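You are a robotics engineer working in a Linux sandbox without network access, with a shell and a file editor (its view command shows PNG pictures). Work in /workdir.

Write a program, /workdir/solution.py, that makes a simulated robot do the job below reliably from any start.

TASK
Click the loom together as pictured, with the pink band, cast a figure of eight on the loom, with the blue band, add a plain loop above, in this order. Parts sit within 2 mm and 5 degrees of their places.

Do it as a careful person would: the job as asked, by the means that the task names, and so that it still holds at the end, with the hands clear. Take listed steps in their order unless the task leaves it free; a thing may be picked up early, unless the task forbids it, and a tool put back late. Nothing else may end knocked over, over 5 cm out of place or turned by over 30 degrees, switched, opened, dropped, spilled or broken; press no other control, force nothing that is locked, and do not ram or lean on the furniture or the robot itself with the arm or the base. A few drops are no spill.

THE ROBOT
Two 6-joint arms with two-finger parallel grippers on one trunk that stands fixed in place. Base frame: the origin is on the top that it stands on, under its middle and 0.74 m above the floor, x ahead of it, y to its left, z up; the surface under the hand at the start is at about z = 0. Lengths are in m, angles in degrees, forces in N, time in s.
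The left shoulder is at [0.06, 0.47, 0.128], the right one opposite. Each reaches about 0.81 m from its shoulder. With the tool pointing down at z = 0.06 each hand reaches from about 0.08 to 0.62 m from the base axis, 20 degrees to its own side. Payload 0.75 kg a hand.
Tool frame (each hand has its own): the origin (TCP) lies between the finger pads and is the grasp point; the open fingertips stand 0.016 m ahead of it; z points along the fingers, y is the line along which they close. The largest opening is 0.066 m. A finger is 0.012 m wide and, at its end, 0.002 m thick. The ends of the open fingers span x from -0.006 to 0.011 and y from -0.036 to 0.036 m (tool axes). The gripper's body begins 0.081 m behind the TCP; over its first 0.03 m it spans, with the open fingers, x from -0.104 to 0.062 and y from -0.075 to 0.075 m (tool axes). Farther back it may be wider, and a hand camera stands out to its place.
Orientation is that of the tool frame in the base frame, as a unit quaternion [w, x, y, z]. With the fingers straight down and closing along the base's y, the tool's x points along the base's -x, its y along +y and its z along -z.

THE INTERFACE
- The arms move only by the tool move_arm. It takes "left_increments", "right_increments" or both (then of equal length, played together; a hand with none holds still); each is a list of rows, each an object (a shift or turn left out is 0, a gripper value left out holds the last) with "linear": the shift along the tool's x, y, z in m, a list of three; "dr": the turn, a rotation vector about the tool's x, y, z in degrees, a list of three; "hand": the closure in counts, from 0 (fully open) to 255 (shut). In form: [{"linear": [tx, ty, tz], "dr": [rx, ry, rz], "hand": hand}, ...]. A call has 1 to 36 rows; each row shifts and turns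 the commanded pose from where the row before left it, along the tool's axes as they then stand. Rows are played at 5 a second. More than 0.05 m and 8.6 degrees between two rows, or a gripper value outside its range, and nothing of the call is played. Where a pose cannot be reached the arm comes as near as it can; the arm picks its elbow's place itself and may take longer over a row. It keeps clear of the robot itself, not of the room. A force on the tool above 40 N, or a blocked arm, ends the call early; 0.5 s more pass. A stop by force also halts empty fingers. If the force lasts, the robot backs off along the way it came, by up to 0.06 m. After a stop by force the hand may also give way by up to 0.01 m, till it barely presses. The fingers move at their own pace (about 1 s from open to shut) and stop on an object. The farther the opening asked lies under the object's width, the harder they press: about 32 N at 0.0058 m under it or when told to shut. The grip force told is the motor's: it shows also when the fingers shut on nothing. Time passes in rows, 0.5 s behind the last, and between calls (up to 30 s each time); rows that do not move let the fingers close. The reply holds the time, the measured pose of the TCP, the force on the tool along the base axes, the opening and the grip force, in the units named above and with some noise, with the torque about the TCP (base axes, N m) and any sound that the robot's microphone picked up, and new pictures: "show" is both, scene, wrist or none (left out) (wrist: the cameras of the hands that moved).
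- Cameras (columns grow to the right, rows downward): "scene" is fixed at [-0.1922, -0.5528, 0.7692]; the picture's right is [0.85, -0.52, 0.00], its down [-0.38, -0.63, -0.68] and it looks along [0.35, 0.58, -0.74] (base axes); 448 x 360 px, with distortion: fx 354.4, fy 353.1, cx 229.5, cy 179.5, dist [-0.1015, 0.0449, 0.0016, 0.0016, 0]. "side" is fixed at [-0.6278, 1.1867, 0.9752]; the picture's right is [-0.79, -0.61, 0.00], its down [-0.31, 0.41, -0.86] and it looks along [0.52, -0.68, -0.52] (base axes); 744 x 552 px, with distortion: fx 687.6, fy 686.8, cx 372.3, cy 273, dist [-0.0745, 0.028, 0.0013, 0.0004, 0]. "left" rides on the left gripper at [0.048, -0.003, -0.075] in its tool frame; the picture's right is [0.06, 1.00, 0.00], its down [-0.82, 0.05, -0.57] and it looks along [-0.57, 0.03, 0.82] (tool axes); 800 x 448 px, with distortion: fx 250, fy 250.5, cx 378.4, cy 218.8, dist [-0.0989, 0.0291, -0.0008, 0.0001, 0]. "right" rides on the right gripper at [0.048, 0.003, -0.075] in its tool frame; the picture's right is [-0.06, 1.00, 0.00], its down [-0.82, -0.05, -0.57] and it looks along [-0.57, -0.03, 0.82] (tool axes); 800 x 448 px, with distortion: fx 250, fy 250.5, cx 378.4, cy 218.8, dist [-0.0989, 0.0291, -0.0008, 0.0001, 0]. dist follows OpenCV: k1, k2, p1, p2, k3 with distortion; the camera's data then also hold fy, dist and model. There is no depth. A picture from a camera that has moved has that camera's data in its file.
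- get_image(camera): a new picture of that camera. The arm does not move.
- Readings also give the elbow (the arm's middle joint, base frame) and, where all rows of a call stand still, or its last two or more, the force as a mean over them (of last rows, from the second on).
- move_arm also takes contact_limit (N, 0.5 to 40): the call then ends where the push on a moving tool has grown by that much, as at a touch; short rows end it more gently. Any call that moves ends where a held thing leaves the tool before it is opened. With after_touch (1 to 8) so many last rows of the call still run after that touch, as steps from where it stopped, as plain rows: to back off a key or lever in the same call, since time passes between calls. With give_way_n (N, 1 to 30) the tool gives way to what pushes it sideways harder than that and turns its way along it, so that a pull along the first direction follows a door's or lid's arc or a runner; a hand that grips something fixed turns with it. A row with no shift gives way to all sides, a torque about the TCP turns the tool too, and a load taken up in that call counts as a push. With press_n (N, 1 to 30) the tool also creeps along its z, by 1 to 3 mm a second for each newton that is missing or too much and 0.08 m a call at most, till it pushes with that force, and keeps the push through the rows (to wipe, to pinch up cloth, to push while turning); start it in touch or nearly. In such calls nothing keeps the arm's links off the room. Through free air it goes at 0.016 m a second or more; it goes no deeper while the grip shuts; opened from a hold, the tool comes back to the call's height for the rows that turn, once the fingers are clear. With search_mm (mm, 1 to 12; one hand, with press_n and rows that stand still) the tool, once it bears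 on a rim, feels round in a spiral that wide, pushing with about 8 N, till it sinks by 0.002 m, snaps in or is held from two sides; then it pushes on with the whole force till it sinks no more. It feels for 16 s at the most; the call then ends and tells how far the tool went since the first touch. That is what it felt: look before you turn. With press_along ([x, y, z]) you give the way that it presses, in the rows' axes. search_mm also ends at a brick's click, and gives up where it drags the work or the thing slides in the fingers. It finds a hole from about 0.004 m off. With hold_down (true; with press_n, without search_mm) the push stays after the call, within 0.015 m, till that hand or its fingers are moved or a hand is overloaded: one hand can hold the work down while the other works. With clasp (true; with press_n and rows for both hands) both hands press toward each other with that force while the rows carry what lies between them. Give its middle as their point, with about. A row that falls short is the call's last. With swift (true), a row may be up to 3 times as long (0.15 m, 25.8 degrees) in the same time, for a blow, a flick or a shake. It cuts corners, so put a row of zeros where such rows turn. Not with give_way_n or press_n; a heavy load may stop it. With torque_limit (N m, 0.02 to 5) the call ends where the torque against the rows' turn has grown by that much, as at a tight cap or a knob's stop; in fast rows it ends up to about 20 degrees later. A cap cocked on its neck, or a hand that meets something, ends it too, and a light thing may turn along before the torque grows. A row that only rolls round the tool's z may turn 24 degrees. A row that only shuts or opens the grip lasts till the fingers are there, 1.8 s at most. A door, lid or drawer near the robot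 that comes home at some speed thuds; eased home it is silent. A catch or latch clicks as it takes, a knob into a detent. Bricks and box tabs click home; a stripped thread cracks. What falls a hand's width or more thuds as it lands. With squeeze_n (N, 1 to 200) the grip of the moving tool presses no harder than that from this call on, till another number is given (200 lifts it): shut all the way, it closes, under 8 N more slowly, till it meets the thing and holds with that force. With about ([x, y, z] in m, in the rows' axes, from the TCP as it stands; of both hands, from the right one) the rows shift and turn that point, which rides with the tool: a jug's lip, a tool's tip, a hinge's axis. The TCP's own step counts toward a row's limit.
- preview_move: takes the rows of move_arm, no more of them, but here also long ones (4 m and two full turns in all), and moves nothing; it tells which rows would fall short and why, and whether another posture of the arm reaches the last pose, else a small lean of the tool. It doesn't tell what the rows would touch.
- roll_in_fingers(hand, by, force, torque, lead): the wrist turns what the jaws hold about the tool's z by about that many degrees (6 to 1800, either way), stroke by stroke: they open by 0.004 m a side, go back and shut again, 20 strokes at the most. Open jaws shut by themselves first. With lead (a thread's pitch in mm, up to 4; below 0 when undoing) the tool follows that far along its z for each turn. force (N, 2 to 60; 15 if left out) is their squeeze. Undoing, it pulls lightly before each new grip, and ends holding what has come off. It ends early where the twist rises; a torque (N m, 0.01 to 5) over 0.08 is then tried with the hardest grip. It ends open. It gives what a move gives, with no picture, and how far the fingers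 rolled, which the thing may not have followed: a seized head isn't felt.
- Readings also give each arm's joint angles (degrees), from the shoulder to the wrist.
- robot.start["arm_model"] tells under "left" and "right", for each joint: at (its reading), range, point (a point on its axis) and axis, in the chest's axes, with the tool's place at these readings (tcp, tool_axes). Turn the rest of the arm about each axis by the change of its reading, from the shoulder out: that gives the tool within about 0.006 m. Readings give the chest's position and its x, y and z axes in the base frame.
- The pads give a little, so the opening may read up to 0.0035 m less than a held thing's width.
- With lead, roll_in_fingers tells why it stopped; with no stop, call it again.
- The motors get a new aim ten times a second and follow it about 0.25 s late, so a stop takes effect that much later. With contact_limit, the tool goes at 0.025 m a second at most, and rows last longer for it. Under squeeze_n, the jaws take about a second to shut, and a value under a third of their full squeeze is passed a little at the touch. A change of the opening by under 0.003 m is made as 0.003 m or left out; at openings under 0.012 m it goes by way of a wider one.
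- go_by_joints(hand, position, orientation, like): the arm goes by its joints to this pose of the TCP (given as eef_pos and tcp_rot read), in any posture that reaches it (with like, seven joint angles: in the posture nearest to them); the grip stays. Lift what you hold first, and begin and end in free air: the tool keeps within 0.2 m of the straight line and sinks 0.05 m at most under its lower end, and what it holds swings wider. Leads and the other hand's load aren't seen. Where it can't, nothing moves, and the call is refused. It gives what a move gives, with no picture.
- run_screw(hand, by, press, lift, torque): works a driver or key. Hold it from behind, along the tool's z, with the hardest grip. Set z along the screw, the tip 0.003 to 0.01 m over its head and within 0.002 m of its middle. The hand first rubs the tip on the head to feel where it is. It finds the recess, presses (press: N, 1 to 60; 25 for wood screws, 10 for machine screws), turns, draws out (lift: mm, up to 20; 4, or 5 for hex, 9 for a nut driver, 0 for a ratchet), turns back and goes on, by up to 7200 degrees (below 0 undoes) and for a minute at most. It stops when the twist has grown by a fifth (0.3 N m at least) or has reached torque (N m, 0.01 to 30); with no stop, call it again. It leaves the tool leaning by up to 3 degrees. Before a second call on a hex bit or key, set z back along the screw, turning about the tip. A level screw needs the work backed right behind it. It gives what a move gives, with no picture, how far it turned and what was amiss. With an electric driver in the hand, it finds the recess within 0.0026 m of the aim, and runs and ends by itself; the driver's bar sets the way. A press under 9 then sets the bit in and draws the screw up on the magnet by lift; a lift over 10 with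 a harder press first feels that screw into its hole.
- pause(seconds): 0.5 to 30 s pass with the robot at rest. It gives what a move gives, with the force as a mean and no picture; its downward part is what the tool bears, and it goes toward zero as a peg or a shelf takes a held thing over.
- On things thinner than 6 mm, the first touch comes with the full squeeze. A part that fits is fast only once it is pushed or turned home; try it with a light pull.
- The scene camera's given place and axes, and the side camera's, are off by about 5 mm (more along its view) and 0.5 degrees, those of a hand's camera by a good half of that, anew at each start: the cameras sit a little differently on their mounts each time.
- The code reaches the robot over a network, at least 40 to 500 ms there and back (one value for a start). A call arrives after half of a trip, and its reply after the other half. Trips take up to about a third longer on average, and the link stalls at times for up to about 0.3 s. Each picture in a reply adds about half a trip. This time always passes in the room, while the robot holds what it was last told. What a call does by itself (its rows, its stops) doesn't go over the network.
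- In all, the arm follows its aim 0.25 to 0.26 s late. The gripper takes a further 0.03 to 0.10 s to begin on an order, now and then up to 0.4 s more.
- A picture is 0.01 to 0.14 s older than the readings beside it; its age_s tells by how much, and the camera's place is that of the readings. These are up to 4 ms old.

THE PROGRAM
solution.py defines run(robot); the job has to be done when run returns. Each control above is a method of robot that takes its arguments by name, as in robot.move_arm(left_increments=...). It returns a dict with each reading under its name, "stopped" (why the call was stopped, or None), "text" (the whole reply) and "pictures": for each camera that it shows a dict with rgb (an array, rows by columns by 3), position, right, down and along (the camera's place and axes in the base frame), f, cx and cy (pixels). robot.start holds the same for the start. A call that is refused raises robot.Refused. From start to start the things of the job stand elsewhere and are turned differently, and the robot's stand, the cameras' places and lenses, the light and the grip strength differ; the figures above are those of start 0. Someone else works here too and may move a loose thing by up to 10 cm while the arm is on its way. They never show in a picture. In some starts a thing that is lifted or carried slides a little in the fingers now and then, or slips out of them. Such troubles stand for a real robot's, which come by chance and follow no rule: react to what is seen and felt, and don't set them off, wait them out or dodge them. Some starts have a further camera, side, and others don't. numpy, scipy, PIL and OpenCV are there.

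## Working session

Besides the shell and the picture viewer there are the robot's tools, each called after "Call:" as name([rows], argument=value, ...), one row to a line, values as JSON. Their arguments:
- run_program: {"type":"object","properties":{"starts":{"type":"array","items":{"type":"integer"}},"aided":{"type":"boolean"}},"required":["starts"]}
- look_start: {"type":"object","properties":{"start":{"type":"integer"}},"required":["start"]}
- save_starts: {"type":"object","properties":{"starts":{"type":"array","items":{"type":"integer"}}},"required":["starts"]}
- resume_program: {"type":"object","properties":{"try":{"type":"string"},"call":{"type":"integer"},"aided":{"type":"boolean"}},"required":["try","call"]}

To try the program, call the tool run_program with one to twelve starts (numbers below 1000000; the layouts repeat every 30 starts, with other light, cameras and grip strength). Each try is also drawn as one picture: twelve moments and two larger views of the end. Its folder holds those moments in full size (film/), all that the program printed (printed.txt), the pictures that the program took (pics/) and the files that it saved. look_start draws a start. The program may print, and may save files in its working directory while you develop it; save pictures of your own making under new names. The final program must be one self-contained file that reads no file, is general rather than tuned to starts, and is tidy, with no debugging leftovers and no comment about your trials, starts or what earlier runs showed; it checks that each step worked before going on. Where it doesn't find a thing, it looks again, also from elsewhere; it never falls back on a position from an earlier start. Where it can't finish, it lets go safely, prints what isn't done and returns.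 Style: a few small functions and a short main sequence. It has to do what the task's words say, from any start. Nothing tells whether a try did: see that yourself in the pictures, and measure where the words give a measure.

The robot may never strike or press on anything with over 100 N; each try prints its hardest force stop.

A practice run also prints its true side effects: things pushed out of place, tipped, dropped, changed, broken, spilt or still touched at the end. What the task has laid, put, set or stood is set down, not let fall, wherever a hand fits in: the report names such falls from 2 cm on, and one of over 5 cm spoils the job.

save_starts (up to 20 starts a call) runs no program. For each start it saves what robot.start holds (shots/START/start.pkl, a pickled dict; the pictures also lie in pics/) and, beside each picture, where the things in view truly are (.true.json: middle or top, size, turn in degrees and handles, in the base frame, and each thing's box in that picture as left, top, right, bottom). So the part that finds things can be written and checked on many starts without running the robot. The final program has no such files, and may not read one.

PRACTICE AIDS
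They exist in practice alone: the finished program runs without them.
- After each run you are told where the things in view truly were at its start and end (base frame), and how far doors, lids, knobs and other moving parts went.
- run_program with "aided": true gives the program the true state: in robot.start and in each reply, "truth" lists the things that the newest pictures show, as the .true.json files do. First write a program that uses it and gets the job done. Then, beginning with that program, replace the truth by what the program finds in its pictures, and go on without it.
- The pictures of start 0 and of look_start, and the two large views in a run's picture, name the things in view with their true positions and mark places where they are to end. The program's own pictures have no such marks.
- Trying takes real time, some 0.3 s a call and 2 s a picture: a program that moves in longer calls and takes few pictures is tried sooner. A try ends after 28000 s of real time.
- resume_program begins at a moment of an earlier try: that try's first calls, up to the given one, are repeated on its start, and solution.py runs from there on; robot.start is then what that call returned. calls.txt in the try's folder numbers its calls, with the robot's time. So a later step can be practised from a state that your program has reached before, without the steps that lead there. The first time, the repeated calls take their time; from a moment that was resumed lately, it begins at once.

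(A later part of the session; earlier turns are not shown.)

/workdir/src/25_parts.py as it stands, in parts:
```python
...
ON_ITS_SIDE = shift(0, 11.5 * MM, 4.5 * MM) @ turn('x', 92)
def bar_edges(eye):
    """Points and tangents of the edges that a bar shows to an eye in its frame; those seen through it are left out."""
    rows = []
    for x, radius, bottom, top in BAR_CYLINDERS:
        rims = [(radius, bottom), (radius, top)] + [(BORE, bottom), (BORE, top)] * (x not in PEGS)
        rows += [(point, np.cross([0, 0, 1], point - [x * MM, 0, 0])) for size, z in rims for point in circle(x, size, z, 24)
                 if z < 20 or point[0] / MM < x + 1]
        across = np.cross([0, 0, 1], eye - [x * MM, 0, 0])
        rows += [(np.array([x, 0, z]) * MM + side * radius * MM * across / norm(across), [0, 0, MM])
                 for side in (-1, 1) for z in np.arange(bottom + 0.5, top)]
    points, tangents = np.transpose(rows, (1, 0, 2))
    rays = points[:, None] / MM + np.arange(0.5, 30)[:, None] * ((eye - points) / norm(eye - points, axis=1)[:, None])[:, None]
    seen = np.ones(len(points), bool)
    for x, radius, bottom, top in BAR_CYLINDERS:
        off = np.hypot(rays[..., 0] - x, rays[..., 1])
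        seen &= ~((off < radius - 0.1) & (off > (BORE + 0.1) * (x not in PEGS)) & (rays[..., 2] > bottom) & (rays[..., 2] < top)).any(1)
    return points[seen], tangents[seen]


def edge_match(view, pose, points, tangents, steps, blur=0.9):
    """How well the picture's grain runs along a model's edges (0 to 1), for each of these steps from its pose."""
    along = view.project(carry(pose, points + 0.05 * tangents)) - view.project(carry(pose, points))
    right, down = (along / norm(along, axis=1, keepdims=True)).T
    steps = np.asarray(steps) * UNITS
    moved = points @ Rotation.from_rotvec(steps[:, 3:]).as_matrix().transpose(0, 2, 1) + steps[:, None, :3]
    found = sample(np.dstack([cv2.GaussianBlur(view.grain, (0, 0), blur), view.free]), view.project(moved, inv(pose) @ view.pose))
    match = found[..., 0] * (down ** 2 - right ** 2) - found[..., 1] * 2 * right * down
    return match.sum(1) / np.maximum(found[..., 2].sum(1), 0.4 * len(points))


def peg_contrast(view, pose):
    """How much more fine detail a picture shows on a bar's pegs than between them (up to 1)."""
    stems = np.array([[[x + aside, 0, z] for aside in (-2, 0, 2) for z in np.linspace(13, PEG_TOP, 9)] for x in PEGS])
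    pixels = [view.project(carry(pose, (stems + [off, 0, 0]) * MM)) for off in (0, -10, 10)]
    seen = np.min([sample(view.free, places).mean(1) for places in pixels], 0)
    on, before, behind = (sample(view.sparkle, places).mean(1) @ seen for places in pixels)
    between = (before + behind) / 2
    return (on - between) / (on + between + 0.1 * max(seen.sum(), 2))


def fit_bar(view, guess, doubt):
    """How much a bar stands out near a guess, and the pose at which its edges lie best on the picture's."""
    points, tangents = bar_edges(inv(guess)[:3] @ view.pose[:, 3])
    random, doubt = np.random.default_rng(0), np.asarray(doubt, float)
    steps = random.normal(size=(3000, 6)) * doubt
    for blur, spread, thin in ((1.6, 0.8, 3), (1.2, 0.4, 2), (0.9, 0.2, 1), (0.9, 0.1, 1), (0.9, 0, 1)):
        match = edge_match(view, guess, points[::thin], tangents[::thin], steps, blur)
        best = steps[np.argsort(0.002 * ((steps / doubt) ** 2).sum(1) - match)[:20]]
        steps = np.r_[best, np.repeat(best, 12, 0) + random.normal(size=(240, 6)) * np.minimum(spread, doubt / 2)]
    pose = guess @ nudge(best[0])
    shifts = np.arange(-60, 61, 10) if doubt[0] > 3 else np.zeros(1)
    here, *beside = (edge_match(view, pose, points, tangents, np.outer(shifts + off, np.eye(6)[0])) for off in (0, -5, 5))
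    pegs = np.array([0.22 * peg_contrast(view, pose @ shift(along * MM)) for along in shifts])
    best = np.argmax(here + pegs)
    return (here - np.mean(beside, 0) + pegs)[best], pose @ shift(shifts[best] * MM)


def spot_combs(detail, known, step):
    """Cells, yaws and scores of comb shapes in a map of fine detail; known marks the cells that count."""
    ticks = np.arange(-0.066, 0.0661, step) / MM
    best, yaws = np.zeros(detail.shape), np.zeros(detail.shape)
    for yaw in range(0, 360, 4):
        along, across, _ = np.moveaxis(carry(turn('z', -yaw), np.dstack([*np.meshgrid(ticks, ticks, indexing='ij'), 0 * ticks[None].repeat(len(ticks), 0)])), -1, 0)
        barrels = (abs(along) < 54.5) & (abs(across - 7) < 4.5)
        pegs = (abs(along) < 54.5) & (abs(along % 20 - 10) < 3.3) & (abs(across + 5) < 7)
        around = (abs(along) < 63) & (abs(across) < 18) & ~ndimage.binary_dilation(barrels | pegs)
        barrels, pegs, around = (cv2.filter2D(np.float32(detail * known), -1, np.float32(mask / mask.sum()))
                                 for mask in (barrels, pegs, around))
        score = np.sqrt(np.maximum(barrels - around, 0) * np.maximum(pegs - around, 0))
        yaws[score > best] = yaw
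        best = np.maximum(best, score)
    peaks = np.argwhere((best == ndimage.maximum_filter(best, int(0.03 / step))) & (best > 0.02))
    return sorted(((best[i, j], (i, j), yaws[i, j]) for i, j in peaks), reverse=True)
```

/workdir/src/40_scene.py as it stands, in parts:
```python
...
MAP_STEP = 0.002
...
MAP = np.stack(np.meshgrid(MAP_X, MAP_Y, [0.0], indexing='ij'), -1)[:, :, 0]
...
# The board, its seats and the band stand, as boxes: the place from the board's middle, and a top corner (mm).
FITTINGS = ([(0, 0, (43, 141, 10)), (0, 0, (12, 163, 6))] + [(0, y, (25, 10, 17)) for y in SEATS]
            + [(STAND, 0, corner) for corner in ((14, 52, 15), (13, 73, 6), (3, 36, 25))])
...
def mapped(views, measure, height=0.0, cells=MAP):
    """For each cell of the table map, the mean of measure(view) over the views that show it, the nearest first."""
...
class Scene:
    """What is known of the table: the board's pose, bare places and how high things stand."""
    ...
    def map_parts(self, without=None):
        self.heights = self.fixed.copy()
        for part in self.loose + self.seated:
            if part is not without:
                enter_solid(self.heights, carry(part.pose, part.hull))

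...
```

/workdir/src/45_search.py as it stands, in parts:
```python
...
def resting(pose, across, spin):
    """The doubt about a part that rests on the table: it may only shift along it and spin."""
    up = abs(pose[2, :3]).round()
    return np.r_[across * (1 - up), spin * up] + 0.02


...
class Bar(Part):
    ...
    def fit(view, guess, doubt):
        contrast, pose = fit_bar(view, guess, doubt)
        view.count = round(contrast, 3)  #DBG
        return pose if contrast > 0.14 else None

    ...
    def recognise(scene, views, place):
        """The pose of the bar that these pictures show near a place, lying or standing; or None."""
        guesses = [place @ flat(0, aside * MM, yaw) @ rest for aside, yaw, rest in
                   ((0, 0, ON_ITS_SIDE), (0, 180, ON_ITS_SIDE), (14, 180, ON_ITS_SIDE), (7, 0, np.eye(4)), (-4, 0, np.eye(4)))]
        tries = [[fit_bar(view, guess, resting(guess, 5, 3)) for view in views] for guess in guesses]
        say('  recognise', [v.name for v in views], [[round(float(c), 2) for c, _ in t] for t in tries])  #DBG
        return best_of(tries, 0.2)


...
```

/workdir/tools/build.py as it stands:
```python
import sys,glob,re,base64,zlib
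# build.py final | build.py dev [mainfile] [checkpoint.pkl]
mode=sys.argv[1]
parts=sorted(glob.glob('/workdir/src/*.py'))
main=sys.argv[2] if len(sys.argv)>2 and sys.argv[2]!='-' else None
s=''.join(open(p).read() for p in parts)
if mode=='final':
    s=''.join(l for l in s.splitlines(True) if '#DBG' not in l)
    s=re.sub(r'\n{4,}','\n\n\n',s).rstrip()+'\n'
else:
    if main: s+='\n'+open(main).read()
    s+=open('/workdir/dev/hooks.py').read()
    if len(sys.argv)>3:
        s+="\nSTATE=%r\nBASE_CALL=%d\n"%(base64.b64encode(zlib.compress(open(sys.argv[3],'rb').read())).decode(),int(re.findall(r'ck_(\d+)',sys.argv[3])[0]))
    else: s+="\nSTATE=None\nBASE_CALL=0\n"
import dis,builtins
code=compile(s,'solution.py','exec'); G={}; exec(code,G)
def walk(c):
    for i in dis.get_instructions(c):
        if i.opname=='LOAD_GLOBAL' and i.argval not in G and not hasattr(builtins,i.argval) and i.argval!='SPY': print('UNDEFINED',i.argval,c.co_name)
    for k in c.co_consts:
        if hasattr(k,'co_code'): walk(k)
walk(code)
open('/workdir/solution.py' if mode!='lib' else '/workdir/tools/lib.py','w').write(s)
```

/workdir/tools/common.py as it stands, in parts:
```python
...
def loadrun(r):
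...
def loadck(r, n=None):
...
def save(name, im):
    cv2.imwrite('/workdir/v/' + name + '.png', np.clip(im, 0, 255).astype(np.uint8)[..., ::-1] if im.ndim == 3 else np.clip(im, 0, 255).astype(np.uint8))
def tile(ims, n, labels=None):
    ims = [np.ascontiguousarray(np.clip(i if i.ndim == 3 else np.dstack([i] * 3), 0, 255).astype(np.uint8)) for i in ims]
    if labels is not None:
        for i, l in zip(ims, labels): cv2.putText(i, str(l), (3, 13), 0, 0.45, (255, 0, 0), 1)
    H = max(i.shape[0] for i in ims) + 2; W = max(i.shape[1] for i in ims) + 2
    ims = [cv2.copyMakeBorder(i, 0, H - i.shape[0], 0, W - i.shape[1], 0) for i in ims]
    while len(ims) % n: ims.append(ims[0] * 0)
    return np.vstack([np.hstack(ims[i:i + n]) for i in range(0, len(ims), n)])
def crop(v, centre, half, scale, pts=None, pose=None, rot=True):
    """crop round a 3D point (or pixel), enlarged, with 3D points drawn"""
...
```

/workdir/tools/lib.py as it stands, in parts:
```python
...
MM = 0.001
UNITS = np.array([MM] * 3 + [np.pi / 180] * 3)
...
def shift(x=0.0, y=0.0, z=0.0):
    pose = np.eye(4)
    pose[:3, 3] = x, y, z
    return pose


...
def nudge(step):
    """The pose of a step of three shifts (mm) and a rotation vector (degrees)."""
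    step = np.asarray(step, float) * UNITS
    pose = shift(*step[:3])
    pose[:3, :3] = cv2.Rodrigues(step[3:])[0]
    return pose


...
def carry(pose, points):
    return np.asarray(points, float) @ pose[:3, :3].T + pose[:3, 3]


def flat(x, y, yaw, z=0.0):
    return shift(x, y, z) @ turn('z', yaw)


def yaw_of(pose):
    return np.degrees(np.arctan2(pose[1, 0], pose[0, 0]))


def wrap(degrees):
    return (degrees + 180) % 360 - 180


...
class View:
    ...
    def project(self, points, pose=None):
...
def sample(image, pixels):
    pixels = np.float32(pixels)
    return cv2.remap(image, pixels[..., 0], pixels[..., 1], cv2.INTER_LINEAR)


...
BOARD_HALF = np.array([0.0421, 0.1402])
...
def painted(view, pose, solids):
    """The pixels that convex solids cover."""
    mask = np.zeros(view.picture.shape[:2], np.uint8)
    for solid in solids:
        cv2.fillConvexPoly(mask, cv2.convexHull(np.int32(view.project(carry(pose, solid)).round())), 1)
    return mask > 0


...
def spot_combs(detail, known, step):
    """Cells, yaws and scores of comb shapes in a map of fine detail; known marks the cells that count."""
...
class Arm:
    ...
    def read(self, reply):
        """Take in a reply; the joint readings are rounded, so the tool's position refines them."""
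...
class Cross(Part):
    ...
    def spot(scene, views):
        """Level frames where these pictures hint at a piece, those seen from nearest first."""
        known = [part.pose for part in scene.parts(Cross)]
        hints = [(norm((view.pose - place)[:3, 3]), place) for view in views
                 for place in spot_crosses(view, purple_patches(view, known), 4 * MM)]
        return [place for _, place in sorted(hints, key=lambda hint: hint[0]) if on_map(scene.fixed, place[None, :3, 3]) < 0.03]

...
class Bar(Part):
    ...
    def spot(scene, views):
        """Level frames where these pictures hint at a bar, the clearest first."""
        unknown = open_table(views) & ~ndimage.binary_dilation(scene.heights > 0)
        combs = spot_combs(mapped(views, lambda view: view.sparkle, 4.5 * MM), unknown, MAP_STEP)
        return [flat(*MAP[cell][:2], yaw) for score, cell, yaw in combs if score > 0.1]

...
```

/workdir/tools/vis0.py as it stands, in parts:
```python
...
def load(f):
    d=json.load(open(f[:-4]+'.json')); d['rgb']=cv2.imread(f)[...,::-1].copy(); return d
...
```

Call:
run_program(starts=[20,22,23,24,26,27,28], aided=true)

```text
start 20: the program ran to its end; ended at 749 s after 617 calls; force stops 0; side effects: none; picture: runs/051_start20/film.png
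truly, at the start (base frame, m): cross piece middle [0.14, 0.011, 0.005], turned 178.0 degrees; cross piece middle [0.371, -0.086, 0.005], turned 104.0 degrees; cross piece middle [0.348, -0.255, 0.005], turned 70.0 degrees; cross piece middle [0.239, -0.158, 0.005], turned -171.0 degrees; peg bar middle [0.18, 0.328, 0.004], turned 154.0 degrees; peg bar middle [0.293, 0.239, 0.004], turned 160.0 degrees; peg bar middle [0.391, 0.16, 0.004], turned 103.0 degrees; peg bar middle [0.361, 0.383, 0.004], turned 123.0 degrees; loom board middle [0.235, 0.07, 0.009], turned -90.0 degrees; leaflet middle [0.535, 0.231, 0.133], turned -90.0 degrees; cast-on chart middle [0.499, -0.15, 0.089], turned -90.0 degrees
truly, at the end (base frame, m): cross piece middle [0.235, 0.16, 0.019], turned 90.0 degrees; cross piece middle [0.235, 0.1, 0.019], turned 90.0 degrees; cross piece middle [0.241, 0.006, 0.017], turned 81.0 degrees; cross piece middle [0.204, -0.102, 0.005], turned 60.0 degrees; peg bar middle [0.18, 0.328, 0.004], turned 154.0 degrees; peg bar middle [0.295, 0.124, 0.004], turned -89.0 degrees; peg bar middle [0.391, 0.16, 0.004], turned 103.0 degrees; peg bar middle [0.361, 0.383, 0.004], turned 123.0 degrees; pink band middle [0.345, 0.096, 0.015]; loom board middle [0.235, 0.07, 0.009], turned -90.0 degrees; blue band middle [0.345, 0.044, 0.015]; cast-on chart middle [0.499, -0.15, 0.089], turned -90.0 degrees; leaflet middle [0.535, 0.231, 0.133], turned -90.0 degrees
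TROUBLE 276 a cross piece was not where it had been w=0.0660
peg bar [59.82 54.2   4.  ] -89.0 92 ['l32', 'l33', 'l34', 'l35']
cross piece [  6.21 -63.98  17.  ] 81.0 0 ['l36', 'l37', 'l38', 'l39']
cross piece [ -30.44 -172.1     5.  ] 60.0 180 ['r24', 'r25', 'r26', 'r27']
cpu 65 calls 617 t 749

start 22: the program ran to its end; ended at 632 s after 455 calls; force stops 0; side effects: none; picture: runs/051_start22/film.png
truly, at the start (base frame, m): cross piece middle [0.387, -0.202, 0.005], turned 165.0 degrees; cross piece middle [0.102, -0.051, 0.005], turned -68.0 degrees; cross piece middle [0.235, -0.447, 0.005], turned -30.0 degrees; cross piece middle [0.041, -0.257, 0.005], turned 128.0 degrees; peg bar middle [0.308, 0.244, 0.004], turned -179.0 degrees; peg bar middle [0.341, 0.196, 0.004], turned -9.0 degrees; peg bar middle [0.033, 0.134, 0.004], turned -102.0 degrees; peg bar middle [0.363, 0.099, 0.004], turned 163.0 degrees; loom board middle [0.235, -0.03, 0.009], turned -90.0 degrees; leaflet middle [0.559, 0.179, 0.133], turned -89.0 degrees; cast-on chart middle [0.499, -0.25, 0.089], turned -90.0 degrees
truly, at the end (base frame, m): cross piece middle [0.235, 0.0, 0.019], turned 90.0 degrees; cross piece middle [0.239, -0.058, 0.021], turned -83.0 degrees; cross piece middle [0.226, -0.125, 0.021], turned -79.0 degrees; cross piece middle [0.235, 0.06, 0.019], turned 90.0 degrees; peg bar middle [0.296, 0.048, 0.004], turned -85.0 degrees; peg bar middle [0.341, 0.196, 0.004], turned -9.0 degrees; peg bar middle [0.033, 0.134, 0.004], turned -102.0 degrees; peg bar middle [0.363, 0.099, 0.004], turned 163.0 degrees; pink band middle [0.345, -0.004, 0.015]; loom board middle [0.235, -0.03, 0.009], turned -90.0 degrees; cast-on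 chart middle [0.499, -0.25, 0.089], turned -90.0 degrees; leaflet middle [0.559, 0.179, 0.133], turned -89.0 degrees
peg bar [60.32 78.52  4.  ] -85.0 92 ['l26', 'l27', 'l28', 'l29']
cross piece [  4.24 -27.96  21.  ] -83.0 12 ['r22', 'r23', 'r24', 'r25']
cross piece [ -8.18 -95.07  21.  ] -79.0 19 ['r27', 'r28', 'r29', 'r30']
cpu 52 calls 455 t 632

start 23: the program ran to its end; ended at 963 s after 668 calls; force stops 0; side effects: none; picture: runs/051_start23/film.png
truly, at the start (base frame, m): cross piece middle [0.124, -0.173, 0.005], turned -159.0 degrees; cross piece middle [0.14, -0.284, 0.005], turned -166.0 degrees; cross piece middle [0.304, -0.118, 0.005], turned -142.0 degrees; cross piece middle [0.304, -0.286, 0.005], turned 97.0 degrees; peg bar middle [0.129, -0.078, 0.004], turned -108.0 degrees; peg bar middle [0.035, 0.099, 0.004], turned -17.0 degrees; peg bar middle [0.339, 0.142, 0.004], turned 98.0 degrees; peg bar middle [0.256, 0.241, 0.004], turned -115.0 degrees; loom board middle [0.235, -0.08, 0.009], turned -90.0 degrees; leaflet middle [0.514, 0.197, 0.133], turned -86.0 degrees; cast-on chart middle [0.499, -0.3, 0.089], turned -90.0 degrees
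truly, at the end (base frame, m): cross piece middle [0.219, -0.25, 0.007], turned 29.0 degrees; cross piece middle [0.228, -0.109, 0.021], turned -111.0 degrees; cross piece middle [0.235, 0.01, 0.019], turned -90.0 degrees; cross piece middle [0.235, -0.05, 0.019], turned 90.0 degrees; peg bar middle [0.222, -0.019, 0.026], turned -98.0 degrees; peg bar middle [0.035, 0.099, 0.004], turned -17.0 degrees; peg bar middle [0.339, 0.142, 0.004], turned 98.0 degrees; peg bar middle [0.252, -0.02, 0.026], turned -90.0 degrees; pink band middle [0.345, -0.054, 0.015]; loom board middle [0.235, -0.08, 0.009], turned -90.0 degrees; blue band middle [0.345, -0.106, 0.015]; cast-on chart middle [0.499, -0.3, 0.089], turned -90.0 degrees; leaflet middle [0.514, 0.197, 0.133], turned -86.0 degrees
TROUBLE 228 a cross piece was not where it had been w=0.0657
peg bar [-12.87  61.03  26.  ] -98.0 77 ['r28', 'r29', 'r30', 'r31']
cross piece [ -7.06 -28.99  21.  ] -111.0 21 ['r33', 'r34', 'r35', 'r36']
cross piece [ -16.36 -169.97    7.  ] 29.0 90 ['r38', 'r39', 'r40', 'r41']
cpu 67 calls 668 t 963

start 24: the program ran to its end; ended at 601 s after 412 calls; force stops 0; side effects: none; picture: runs/051_start24/film.png
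truly, at the start (base frame, m): cross piece middle [0.238, -0.361, 0.005], turned -135.0 degrees; cross piece middle [0.092, -0.185, 0.005], turned -36.0 degrees; cross piece middle [0.295, -0.25, 0.005], turned -145.0 degrees; cross piece middle [0.018, -0.281, 0.005], turned -127.0 degrees; peg bar middle [0.208, 0.168, 0.004], turned -88.0 degrees; peg bar middle [0.086, 0.193, 0.004], turned 143.0 degrees; peg bar middle [0.09, -0.027, 0.004], turned -103.0 degrees; peg bar middle [0.254, 0.001, 0.004], turned -101.0 degrees; pink band middle [0.295, -0.054, 0.015]; loom board middle [0.185, -0.08, 0.009], turned -90.0 degrees; blue band middle [0.295, -0.106, 0.015]; cast-on chart middle [0.449, -0.3, 0.089], turned -90.0 degrees; leaflet middle [0.501, 0.121, 0.133], turned -87.0 degrees; notebook middle [0.485, -0.64, 0.007], turned -82.0 degrees
truly, at the end (base frame, m): cross piece middle [0.271, -0.41, 0.005], turned -137.0 degrees; cross piece middle [0.185, 0.01, 0.019], turned -90.0 degrees; cross piece middle [0.295, -0.25, 0.005], turned -145.0 degrees; cross piece middle [0.185, -0.05, 0.019], turned -90.0 degrees; peg bar middle [0.208, 0.168, 0.004], turned -88.0 degrees; peg bar middle [0.22, -0.014, 0.018], turned -84.0 degrees; peg bar middle [0.09, -0.027, 0.004], turned -103.0 degrees; peg bar middle [0.254, 0.001, 0.004], turned -101.0 degrees; pink band middle [0.295, -0.054, 0.015]; loom board middle [0.185, -0.08, 0.009], turned -90.0 degrees; blue band middle [0.295, -0.106, 0.015]; cast-on chart middle [0.449, -0.3, 0.089], turned -90.0 degrees; notebook middle [0.485, -0.64, 0.007], turned -82.0 degrees; leaflet middle [0.501, 0.121, 0.133], turned -87.0 degrees
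peg bar [35.12 65.94 18.  ] -84.0 107 ['r27', 'r28', 'r29', 'r30']
CRASH Trouble('a cross piece was not where it had been')
cpu 55 calls 412 t 601

start 26: the program ran to its end; ended at 730 s after 524 calls; force stops 0; side effects: none; picture: runs/051_start26/film.png
truly, at the start (base frame, m): cross piece middle [0.096, -0.093, 0.005], turned 163.0 degrees; cross piece middle [0.402, -0.238, 0.005], turned -135.0 degrees; cross piece middle [0.356, -0.149, 0.005], turned -62.0 degrees; cross piece middle [0.362, -0.061, 0.005], turned -28.0 degrees; peg bar middle [0.351, 0.289, 0.004], turned -140.0 degrees; peg bar middle [0.233, 0.36, 0.004], turned -24.0 degrees; peg bar middle [0.157, 0.172, 0.004], turned 9.0 degrees; peg bar middle [0.396, 0.181, 0.004], turned -143.0 degrees; loom board middle [0.285, 0.07, 0.009], turned -90.0 degrees; cast-on chart middle [0.549, -0.15, 0.089], turned -90.0 degrees; leaflet middle [0.587, 0.24, 0.133], turned -89.0 degrees
truly, at the end (base frame, m): cross piece middle [0.285, 0.16, 0.019], turned 90.0 degrees; cross piece middle [0.276, -0.017, 0.021], turned -104.0 degrees; cross piece middle [0.285, 0.1, 0.019], turned -90.0 degrees; cross piece middle [0.292, 0.085, 0.02], turned -84.0 degrees; peg bar middle [0.411, 0.369, 0.004], turned -139.0 degrees; peg bar middle [0.318, 0.14, 0.023], turned -78.0 degrees; peg bar middle [0.157, 0.172, 0.004], turned 9.0 degrees; peg bar middle [0.396, 0.181, 0.004], turned -143.0 degrees; loom board middle [0.285, 0.07, 0.009], turned -90.0 degrees; blue band middle [0.395, 0.044, 0.015]; cast-on chart middle [0.549, -0.15, 0.089], turned -90.0 degrees; leaflet middle [0.587, 0.24, 0.133], turned -89.0 degrees
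peg bar [33.31 69.85 23.  ] -78.0 0 ['l32', 'l33', 'l34', 'l35']
cross piece [ 7.07 14.97 20.  ] -84.0 56 ['l36', 'l37', 'l38', 'l39']
cross piece [ -9.38 -86.96  21.  ] -104.0 11 ['r19', 'r20', 'r21', 'r22']
cpu 61 calls 524 t 730

start 27: the program ran to its end; ended at 954 s after 668 calls; force stops 0; side effects: none; picture: runs/051_start27/film.png
truly, at the start (base frame, m): cross piece middle [0.253, -0.23, 0.005], turned -47.0 degrees; cross piece middle [0.256, -0.308, 0.005], turned 169.0 degrees; cross piece middle [0.38, -0.138, 0.005], turned 20.0 degrees; cross piece middle [0.399, -0.054, 0.005], turned 165.0 degrees; peg bar middle [0.106, 0.323, 0.004], turned 11.0 degrees; peg bar middle [0.158, 0.214, 0.004], turned -126.0 degrees; peg bar middle [0.343, 0.375, 0.004], turned -97.0 degrees; peg bar middle [0.35, 0.165, 0.004], turned -50.0 degrees; loom board middle [0.235, 0.02, 0.009], turned -90.0 degrees; leaflet middle [0.543, 0.223, 0.133], turned -85.0 degrees; cast-on chart middle [0.499, -0.2, 0.089], turned -90.0 degrees
truly, at the end (base frame, m): cross piece middle [0.235, 0.05, 0.019], turned -90.0 degrees; cross piece middle [0.235, 0.11, 0.019], turned 90.0 degrees; cross piece middle [0.242, -0.01, 0.021], turned 117.0 degrees; cross piece middle [0.225, -0.069, 0.021], turned 144.0 degrees; peg bar middle [0.252, 0.08, 0.026], turned -90.0 degrees; peg bar middle [0.158, 0.214, 0.004], turned -126.0 degrees; peg bar middle [0.343, 0.375, 0.004], turned -97.0 degrees; peg bar middle [0.19, 0.086, 0.015], turned -120.0 degrees; loom board middle [0.235, 0.02, 0.009], turned -90.0 degrees; cast-on chart middle [0.499, -0.2, 0.089], turned -90.0 degrees; leaflet middle [0.543, 0.223, 0.133], turned -85.0 degrees
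peg bar [-44.77  66.16  15.  ] -120.0 111 ['l36', 'l37', 'l38', 'l39']
cross piece [  6.9  -30.02  21.  ] 117.0 21 ['r21', 'r22', 'r23', 'r24']
cross piece [-10.31 -88.96  21.  ] 144.0 16 ['r28', 'r29', 'r30', 'r31']
cpu 67 calls 668 t 954

start 28: the program ran to its end; ended at 720 s after 532 calls; force stops 0; side effects: none; picture: runs/051_start28/film.png
truly, at the start (base frame, m): cross piece middle [0.329, -0.08, 0.005], turned -102.0 degrees; cross piece middle [0.313, -0.207, 0.005], turned -66.0 degrees; cross piece middle [0.106, -0.227, 0.005], turned 75.0 degrees; cross piece middle [0.08, -0.128, 0.005], turned 20.0 degrees; peg bar middle [0.102, 0.146, 0.004], turned 78.0 degrees; peg bar middle [0.222, 0.271, 0.004], turned 47.0 degrees; peg bar middle [0.351, 0.235, 0.004], turned -128.0 degrees; peg bar middle [0.012, 0.229, 0.004], turned 99.0 degrees; loom board middle [0.235, 0.02, 0.009], turned -90.0 degrees; cast-on chart middle [0.499, -0.2, 0.089], turned -90.0 degrees; leaflet middle [0.528, 0.182, 0.133], turned -92.0 degrees
truly, at the end (base frame, m): cross piece middle [0.235, 0.05, 0.019], turned -90.0 degrees; cross piece middle [0.235, 0.11, 0.019], turned -90.0 degrees; cross piece middle [0.244, -0.04, 0.019], turned -35.0 degrees; cross piece middle [0.238, -0.067, 0.021], turned 96.0 degrees; peg bar middle [0.102, 0.146, 0.004], turned 78.0 degrees; peg bar middle [0.222, 0.271, 0.004], turned 47.0 degrees; peg bar middle [0.304, 0.08, 0.004], turned -93.0 degrees; peg bar middle [0.012, 0.229, 0.004], turned 99.0 degrees; pink band middle [0.345, 0.046, 0.015]; loom board middle [0.235, 0.02, 0.009], turned -90.0 degrees; blue band middle [0.345, -0.006, 0.015]; cast-on chart middle [0.499, -0.2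, 0.089], turned -90.0 degrees; leaflet middle [0.528, 0.182, 0.133], turned -92.0 degrees
peg bar [68.97 60.04  4.  ] -93.0 92 ['l29', 'l30', 'l31', 'l32']
cross piece [  9.03 -59.99  19.  ] -35.0 90 ['r21', 'r22', 'r23', 'r24']
cross piece [  3.05 -87.    21.  ] 96.0 14 ['r26', 'r27', 'r28', 'r29']
cpu 56 calls 532 t 720
```

```bash
cd /workdir/tools; cat > t89.py <<'E'
from common import *
out=[]
for d in sorted(glob.glob('/workdir/runs/05[01]_*')):
    run=os.path.basename(d); log,V=loadrun(run); sc=loadck(run,0)
    for o in log['extra']['drops']:
        o.update(run=run,far=[V[n] for n in o['far']],near=[V[n] for n in o['near']],board=sc.board,fixed=np.float16(sc.fixed),table=sc.table); out.append(o)
pickle.dump(out,open('/workdir/v/drops.pkl','wb'))
ims=[];lab=[]
for i,o in enumerate(out):
    if o['kind']=='Bar':
        for v in o['near']: ims.append(crop(v,carry(o['F'],o['truth']['centre']),(115,75),1.7)); lab.append('%d %s z%.0f t%d'%(i,v.name,o['truth']['centre'][2]*1e3,o['truth']['tilt']))
save('a',tile(ims,4,lab))
E
python t89.py
```

```text
(no output)
```

View /workdir/v/a.png

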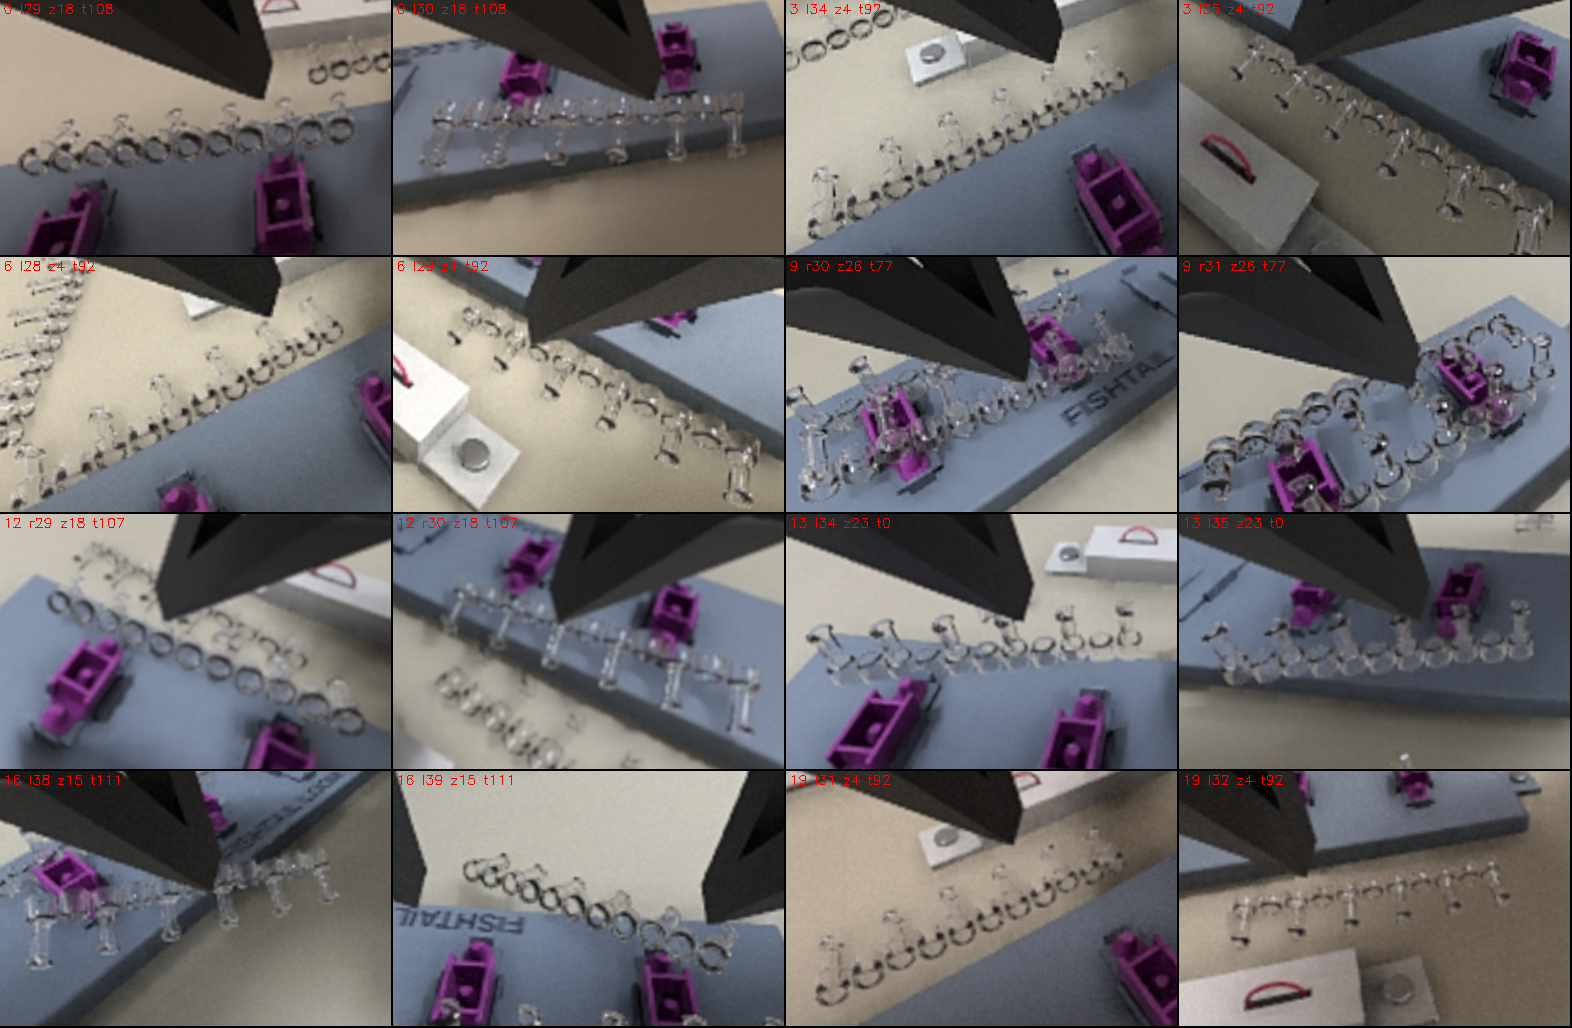

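```bash
cd /workdir; sed -i 's/(0, 0, (43, 141, 10))/(0, 0, (43, 141, 12))/' src/40_scene.py; python tools/build.py lib; cd tools; cat > t90.py <<'E'
from common import *
import time
D=pickle.load(open('/workdir/v/drops.pkl','rb'))
def mk(o):
    sc=Scene.__new__(Scene); sc.board=o['board']; sc.fixed=np.float64(o['fixed']); sc.table=o['table']; sc.loose=[]; sc.seated=[]
    for n,p,s in o['parts']: (sc.seated if s else sc.loose).append(getattr(lib,n)(p))
    sc.map_parts(); return sc
def off(o,p):
    c=carry(o['F'],o['truth']['centre']); f=flat(*c[:2],o['truth']['yaw']); d=carry(inv(f),p[:3,3])/MM
    return '(%.0f %.0f y%.0f)'%(d[0],d[1],wrap(2*(yaw_of(p)-o['truth']['yaw']))/2)
if __name__=='__main__':
  for i,o in enumerate(D):
    if o['kind']!='Bar': continue
    sc=mk(o); print(i,o['truth']['centre'][2],o['truth']['tilt'],'table:',[off(o,p) for p in Bar.spot(sc,o['far'])])
    near=(abs(carry(inv(sc.board),MAP)[...,:2])<BOARD_HALF+0.06).all(-1)
    for v in o['far']:
        hid=np.zeros(v.picture.shape[:2],bool)
        for p in sc.loose+sc.seated:
            if carry(inv(v.pose),p.middle)[2]>0.08: hid|=painted(v,p.pose,[p.hull*[1.05,1.2,1.05]])
        for mask in (0,1):
            m=mapped([v],lambda v:v.sparkle*~(hid&bool(mask)),0.018)
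            C=spot_combs(m,near,MAP_STEP)
            print('   ',v.name,mask,['%.2f%s'%(s,off(o,flat(*MAP[c][:2],y))) for s,c,y in C[:5]])
E
timeout 570 python t90.py
```

```text
0 0.018 108 table: []
    l27 0 ['0.35(4 2 y-3)', '0.26(-35 3 y-3)', '0.23(44 0 y1)', '0.21(24 -34 y-67)', '0.19(96 49 y5)']
    l27 1 ['0.37(4 2 y-3)', '0.32(-15 1 y-3)', '0.26(-35 3 y-3)', '0.24(44 0 y1)', '0.20(62 1 y1)']
    l28 0 ['0.29(-4 1 y-3)', '0.25(34 -1 y1)', '0.25(-24 0 y-3)', '0.24(14 -1 y1)', '0.23(53 44 y5)']
    l28 1 ['0.29(-4 1 y-3)', '0.26(-24 0 y-3)', '0.26(34 -1 y1)', '0.26(14 -1 y1)', '0.20(-45 -0 y1)']
3 0.004 92 table: ['(5 0 y1)', '(25 -0 y1)', '(45 -1 y-3)', '(65 1 y1)', '(83 1 y1)', '(-59 -1 y5)']
    l32 0 ['0.30(19 -2 y-3)', '0.25(-1 -2 y-3)', '0.24(-17 -6 y5)', '0.23(39 -3 y1)', '0.23(24 -40 y-87)']
    l32 1 ['0.30(19 -2 y-3)', '0.25(-1 -2 y-3)', '0.24(-17 -6 y5)', '0.23(39 -3 y1)', '0.21(-37 -5 y5)']
    l33 0 ['0.27(-13 -2 y1)', '0.24(20 -40 y89)', '0.23(30 -60 y89)', '0.22(5 -2 y1)', '0.20(-33 -1 y-3)']
    l33 1 ['0.27(-13 -2 y1)', '0.22(5 -2 y1)', '0.20(-33 -1 y-3)', '0.18(25 -2 y1)', '0.17(37 -87 y1)']
6 0.004 92 table: ['(4 -1 y1)', '(24 -1 y1)', '(44 -1 y1)', '(-42 -1 y1)', '(64 -0 y1)', '(-32 66 y65)', '(-39 39 y81)', '(-25 84 y61)', '(-21 103 y77)', '(-62 -1 y1)', '(-38 23 y73)']
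    l26 0 ['0.31(20 -7 y1)', '0.30(2 -7 y1)', '0.26(40 -6 y1)', '0.25(-18 -7 y1)', '0.23(43 -45 y-87)']
    l26 1 ['0.32(20 -7 y1)', '0.31(2 -7 y1)', '0.26(-18 -7 y1)', '0.26(40 -6 y1)', '0.21(58 -6 y1)']
    l27 0 ['0.24(-14 -4 y1)', '0.21(17 -64 y-7)', '0.20(-3 -63 y-7)', '0.20(36 -46 y-87)', '0.20(4 -3 y1)']
    l27 1 ['0.24(-14 -4 y1)', '0.20(4 -3 y1)', '0.20(90 -79 y81)', '0.20(93 -59 y81)', '0.19(-34 -4 y1)']
9 0.026 77 table: ['(-73 -195 y-86)', '(-74 -155 y-90)']
    r28 0 ['0.28(-5 0 y2)', '0.27(-1 31 y6)', '0.26(56 -3 y-6)', '0.26(-23 -0 y2)', '0.26(15 1 y2)']
    r28 1 ['0.28(36 -4 y-6)', '0.25(56 -5 y-6)', '0.23(18 -3 y-6)', '0.22(79 -6 y6)', '0.20(-23 -0 y-2)']
    r29 0 ['0.31(-5 31 y10)', '0.25(37 32 y6)', '0.25(19 28 y10)', '0.24(2 -9 y-6)', '0.23(57 33 y6)']
    r29 1 ['0.24(42 -3 y-6)', '0.24(3 -3 y-6)', '0.21(64 -6 y6)', '0.17(-16 -7 y-14)', '0.15(-38 2 y2)']
12 0.018 107 table: []
    r27 0 ['0.29(18 -123 y-16)', '0.26(0 -117 y-16)', '0.25(7 -1 y0)', '0.23(-13 -1 y0)', '0.22(37 -129 y-20)']
    r27 1 ['0.29(7 -1 y-4)', '0.28(-13 -1 y-4)', '0.25(27 -1 y0)', '0.23(-33 1 y-4)', '0.21(47 -1 y0)']
    r28 0 ['0.24(-26 30 y-16)', '0.20(-13 -110 y-24)', '0.19(-13 -13 y56)', '0.19(-9 27 y-12)', '0.18(5 -37 y-4)']
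    r28 1 ['0.20(-1 -0 y-4)', '0.16(19 -2 y-4)', '0.14(45 -19 y-16)', '0.14(44 -65 y-8)', '0.13(77 -57 y80)']
13 0.023 0 table: ['(-212 154 y-58)', '(-203 136 y-62)']
    l32 0 ['0.30(6 4 y-2)', '0.27(-17 4 y-2)', '0.26(22 23 y-58)', '0.25(26 4 y-2)', '0.24(-35 4 y-6)']
    l32 1 ['0.32(6 4 y-2)', '0.29(-17 4 y-2)', '0.28(26 4 y-2)', '0.22(-57 5 y2)', '0.16(-78 5 y2)']
    l33 0 ['0.27(-4 -2 y2)', '0.22(17 -3 y-2)', '0.21(-16 29 y-70)', '0.21(-25 -4 y6)', '0.21(37 -5 y-6)']
    l33 1 ['0.31(-6 -4 y2)', '0.25(14 -4 y-2)', '0.25(-27 -4 y2)', '0.24(37 -5 y-6)', '0.22(-47 -5 y2)']
16 0.015 111 table: ['(19 -4 y8)', '(40 -1 y8)', '(0 -8 y12)', '(60 1 y4)']
    l36 0 ['0.34(6 2 y4)', '0.33(27 6 y4)', '0.32(-22 60 y32)', '0.30(-45 42 y28)', '0.27(47 8 y4)']
    l36 1 ['0.34(26 5 y4)', '0.34(6 2 y4)', '0.27(47 8 y4)', '0.23(-39 -3 y8)', '0.23(68 8 y4)']
    l37 0 ['0.33(-28 57 y28)', '0.31(-5 65 y32)', '0.29(13 75 y32)', '0.24(29 83 y28)', '0.22(-1 -2 y-4)']
    l37 1 ['0.22(-3 -3 y-4)', '0.19(53 50 y28)', '0.18(16 29 y32)', '0.17(35 40 y32)', '0.16(-61 -9 y8)']
19 0.004 92 table: ['(4 -1 y1)', '(24 -0 y1)', '(-18 -1 y1)', '(44 -1 y1)', '(64 -0 y1)', '(-59 -1 y1)']
    l29 0 ['0.23(18 -5 y1)', '0.22(-20 -43 y89)', '0.21(-0 -6 y1)', '0.19(-21 -61 y85)', '0.19(39 -56 y89)']
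    l29 1 ['0.23(18 -5 y1)', '0.21(-0 -6 y1)', '0.19(-20 -5 y-3)', '0.18(38 -4 y1)', '0.15(56 -5 y1)']
    l30 0 ['0.29(-14 -6 y1)', '0.23(4 -5 y1)', '0.22(-34 -5 y1)', '0.22(-40 -42 y-75)', '0.20(38 -48 y-87)']
    l30 1 ['0.29(-14 -6 y1)', '0.23(4 -5 y1)', '0.22(-34 -5 y1)', '0.18(-52 -6 y1)', '0.18(24 -4 y1)']
```

```bash
cd /workdir; python - <<'E'
p='src/25_parts.py'; s=open(p).read()
old=s[s.index("def edge_match("):s.index("def peg_contrast")]
s=s.replace(old,'''def edge_match(view, pose, edges, steps, blur=0.9):
    """How well the picture's grain runs along a model's edges (0 to 1), for each of these steps from its pose."""
    points, tangents = edges[:, ::int(blur / 0.5)]
    along = view.project(carry(pose, points + 0.05 * tangents)) - view.project(carry(pose, points))
    right, down = (along / norm(along, axis=1, keepdims=True)).T
    steps = np.asarray(steps) * UNITS
    moved = points @ Rotation.from_rotvec(steps[:, 3:]).as_matrix().transpose(0, 2, 1) + steps[:, None, :3]
    found = sample(np.dstack([cv2.GaussianBlur(view.grain, (0, 0), blur), view.free]), view.project(moved, inv(pose) @ view.pose))
    match = found[..., 0] * (down ** 2 - right ** 2) - found[..., 1] * 2 * right * down
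    return match.sum(1) / np.maximum(found[..., 2].sum(1), 0.4 * len(points))


''')
s=s.replace("    return points[seen], tangents[seen]\n","    return np.array([points[seen], tangents[seen]])\n")
old=s[s.index("def fit_bar("):s.index("def spot_combs")]
s=s.replace(old,'''def fit_bar(views, guess, doubt):
    """How much a bar stands out near a guess, and the pose at which its edges lie best on those of these pictures."""
    def match(pose, steps, blur=0.9):
        return np.mean([edge_match(view, pose, own, steps, blur) for view, own in zip(views, edges)], 0)

    edges = [bar_edges(inv(guess)[:3] @ view.pose[:, 3]) for view in views]
    random, doubt = np.random.default_rng(0), np.asarray(doubt, float)
    steps = random.normal(size=(3000, 6)) * doubt
    for blur, spread in ((1.6, 0.8), (1.2, 0.4), (0.9, 0.2), (0.9, 0.1), (0.9, 0)):
        best = steps[np.argsort(0.002 * ((steps / doubt) ** 2).sum(1) - match(guess, steps, blur))[:20]]
        steps = np.r_[best, np.repeat(best, 12, 0) + random.normal(size=(240, 6)) * np.minimum(spread * np.r_[1, 1, 1, 5, 1, 1], doubt / 2)]
    pose = guess @ nudge(best[0])
    shifts = np.arange(-60, 61, 10) if doubt[0] > 3 else np.zeros(1)
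    here, *beside = (match(pose, np.outer(shifts + off, np.eye(6)[0])) for off in (0, -5, 5))
    pegs = 0.22 * np.mean([[peg_contrast(view, pose @ shift(along * MM)) for along in shifts] for view in views], 0)
    best = np.argmax(here + pegs)
    return (here - np.mean(beside, 0) + pegs)[best], pose @ shift(shifts[best] * MM)


''')
open(p,'w').write(s)
p='src/45_search.py'; s=open(p).read()
s=s.replace("fit_bar(view, guess, doubt)","fit_bar([view], guess, doubt)").replace("fit_bar(view, guess, resting","fit_bar([view], guess, resting")
open(p,'w').write(s)
E
python tools/build.py lib; cd tools; cat > t91.py <<'E'
from t90 import *
def desc(o,p):
    c=carry(o['F'],o['truth']['centre']); f=flat(*c[:2],o['truth']['yaw'],c[2]); d=carry(inv(f),Bar(p).middle)/MM
    return '(%.0f %.0f %.0f y%.0f t%.0f)'%(*d,wrap(2*(yaw_of(p)-o['truth']['yaw']))/2,np.degrees(np.arccos(p[2,2])))
rng=np.random.default_rng(0)
for i,o in enumerate(D):
    if o['kind']!='Bar': continue
    sc=mk(o); c=carry(o['F'],o['truth']['centre']); V=o['near']
    for rep in range(2):
        place=flat(*c[:2],o['truth']['yaw']+180*rep)@flat(rng.uniform(-30,30)*MM,rng.uniform(-5,5)*MM,rng.uniform(-4,4))
        G=[place @ flat(0, aside * MM, yaw) @ rest for aside, yaw, rest in ((0, 0, ON_ITS_SIDE), (0, 180, ON_ITS_SIDE), (14, 180, ON_ITS_SIDE), (7, 0, np.eye(4)), (-4, 0, np.eye(4)))]
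        T=[[fit_bar([v],g,resting(g,5,3)) for v in V] for g in G]; row=max(T,key=lambda r:sum(s for s,_ in r))
        R=[]
        for g in G:
            for v in V:
                s,p=fit_bar([v],shift(z=0.015)@g,[5,5,5,10,3,3])
                R.append(fit_bar(V,p,[3.1,3,3,8,2,2]))
        R.sort(key=lambda r:-r[0])
        print(i,o['truth']['centre'][2],o['truth']['tilt'],'table %.2f'%np.mean([s for s,_ in row]),desc(o,max(row,key=lambda r:r[0])[1]),'raised',['%.2f%s'%(s,desc(o,p)) for s,p in R[:3]])
E
timeout 570 python t91.py
```

```text
0 0.018 108 table 0.16 (58 7 -14 y-9 t92) raised ['0.37(-0 0 -1 y-2 t100)', '0.36(-0 0 -1 y-2 t99)', '0.36(-0 0 -1 y-1 t98)']
0 0.018 108 table 0.15 (2 -2 -14 y4 t92) raised ['0.37(-0 0 -1 y-2 t99)', '0.18(39 -8 0 y4 t36)', '0.14(30 -14 6 y1 t51)']
3 0.004 92 table 0.35 (1 3 0 y-0 t92) raised ['0.38(1 1 -2 y-0 t93)', '0.36(1 1 -2 y-1 t96)', '0.13(-29 -10 3 y-0 t8)']
3 0.004 92 table 0.34 (1 3 -0 y-1 t92) raised ['0.34(-19 2 -0 y-1 t85)', '0.15(-29 -10 3 y-1 t20)', '0.13(-19 -12 -2 y-1 t96)']
6 0.004 92 table 0.39 (0 1 -0 y1 t92) raised ['0.41(0 0 -1 y1 t88)', '0.40(0 -0 -2 y1 t92)', '0.33(1 -0 -2 y1 t101)']
6 0.004 92 table 0.38 (0 1 -0 y1 t92) raised ['0.40(1 0 -2 y1 t93)', '0.40(0 -0 -2 y1 t95)', '0.15(11 -12 3 y1 t22)']
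9 0.026 77 table 0.11 (-21 0 -22 y-5 t92) raised ['0.32(0 -0 -4 y-1 t80)', '0.32(-0 -0 -3 y-0 t80)', '0.28(0 1 -4 y-2 t76)']
9 0.026 77 table 0.11 (21 11 -14 y2 t0) raised ['0.33(-0 -0 -3 y0 t79)', '0.32(-0 -0 -3 y0 t78)', '0.19(-10 -14 -5 y1 t99)']
12 0.018 107 table 0.15 (0 -0 -6 y7 t0) raised ['0.31(-1 1 -3 y1 t112)', '0.30(-1 -0 -3 y0 t111)', '0.29(-1 2 -3 y3 t111)']
12 0.018 107 table 0.15 (-18 1 -14 y-2 t92) raised ['0.23(-0 -4 -3 y-0 t132)', '0.18(-20 -14 3 y-1 t69)', '0.17(-0 -15 7 y-0 t47)']
13 0.023 0 table 0.21 (59 8 -12 y-2 t0) raised ['0.52(0 -0 -1 y-0 t3)', '0.52(0 -0 -1 y-0 t3)', '0.52(0 -0 -1 y0 t4)']
13 0.023 0 table 0.21 (-24 8 -12 y2 t0) raised ['0.50(0 -0 -1 y-0 t5)', '0.50(0 -1 -1 y-0 t5)', '0.50(0 -1 -1 y0 t4)']
16 0.015 111 table 0.16 (2 1 -11 y1 t92) raised ['0.38(1 -1 -2 y0 t112)', '0.24(1 -3 1 y1 t93)', '0.20(2 9 0 y5 t74)']
16 0.015 111 table 0.15 (5 -17 -11 y-5 t92) raised ['0.39(1 -1 -1 y0 t111)', '0.31(0 -2 -1 y-4 t109)', '0.28(2 -3 -4 y4 t113)']
19 0.004 92 table 0.36 (0 -2 0 y0 t92) raised ['0.36(0 -1 -1 y0 t90)', '0.36(0 -1 -1 y0 t89)', '0.19(0 5 4 y1 t94)']
19 0.004 92 table 0.34 (0 -1 0 y1 t92) raised ['0.36(0 -1 -1 y-0 t87)', '0.34(0 -0 -1 y1 t93)', '0.15(-20 -15 0 y-1 t81)']
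```

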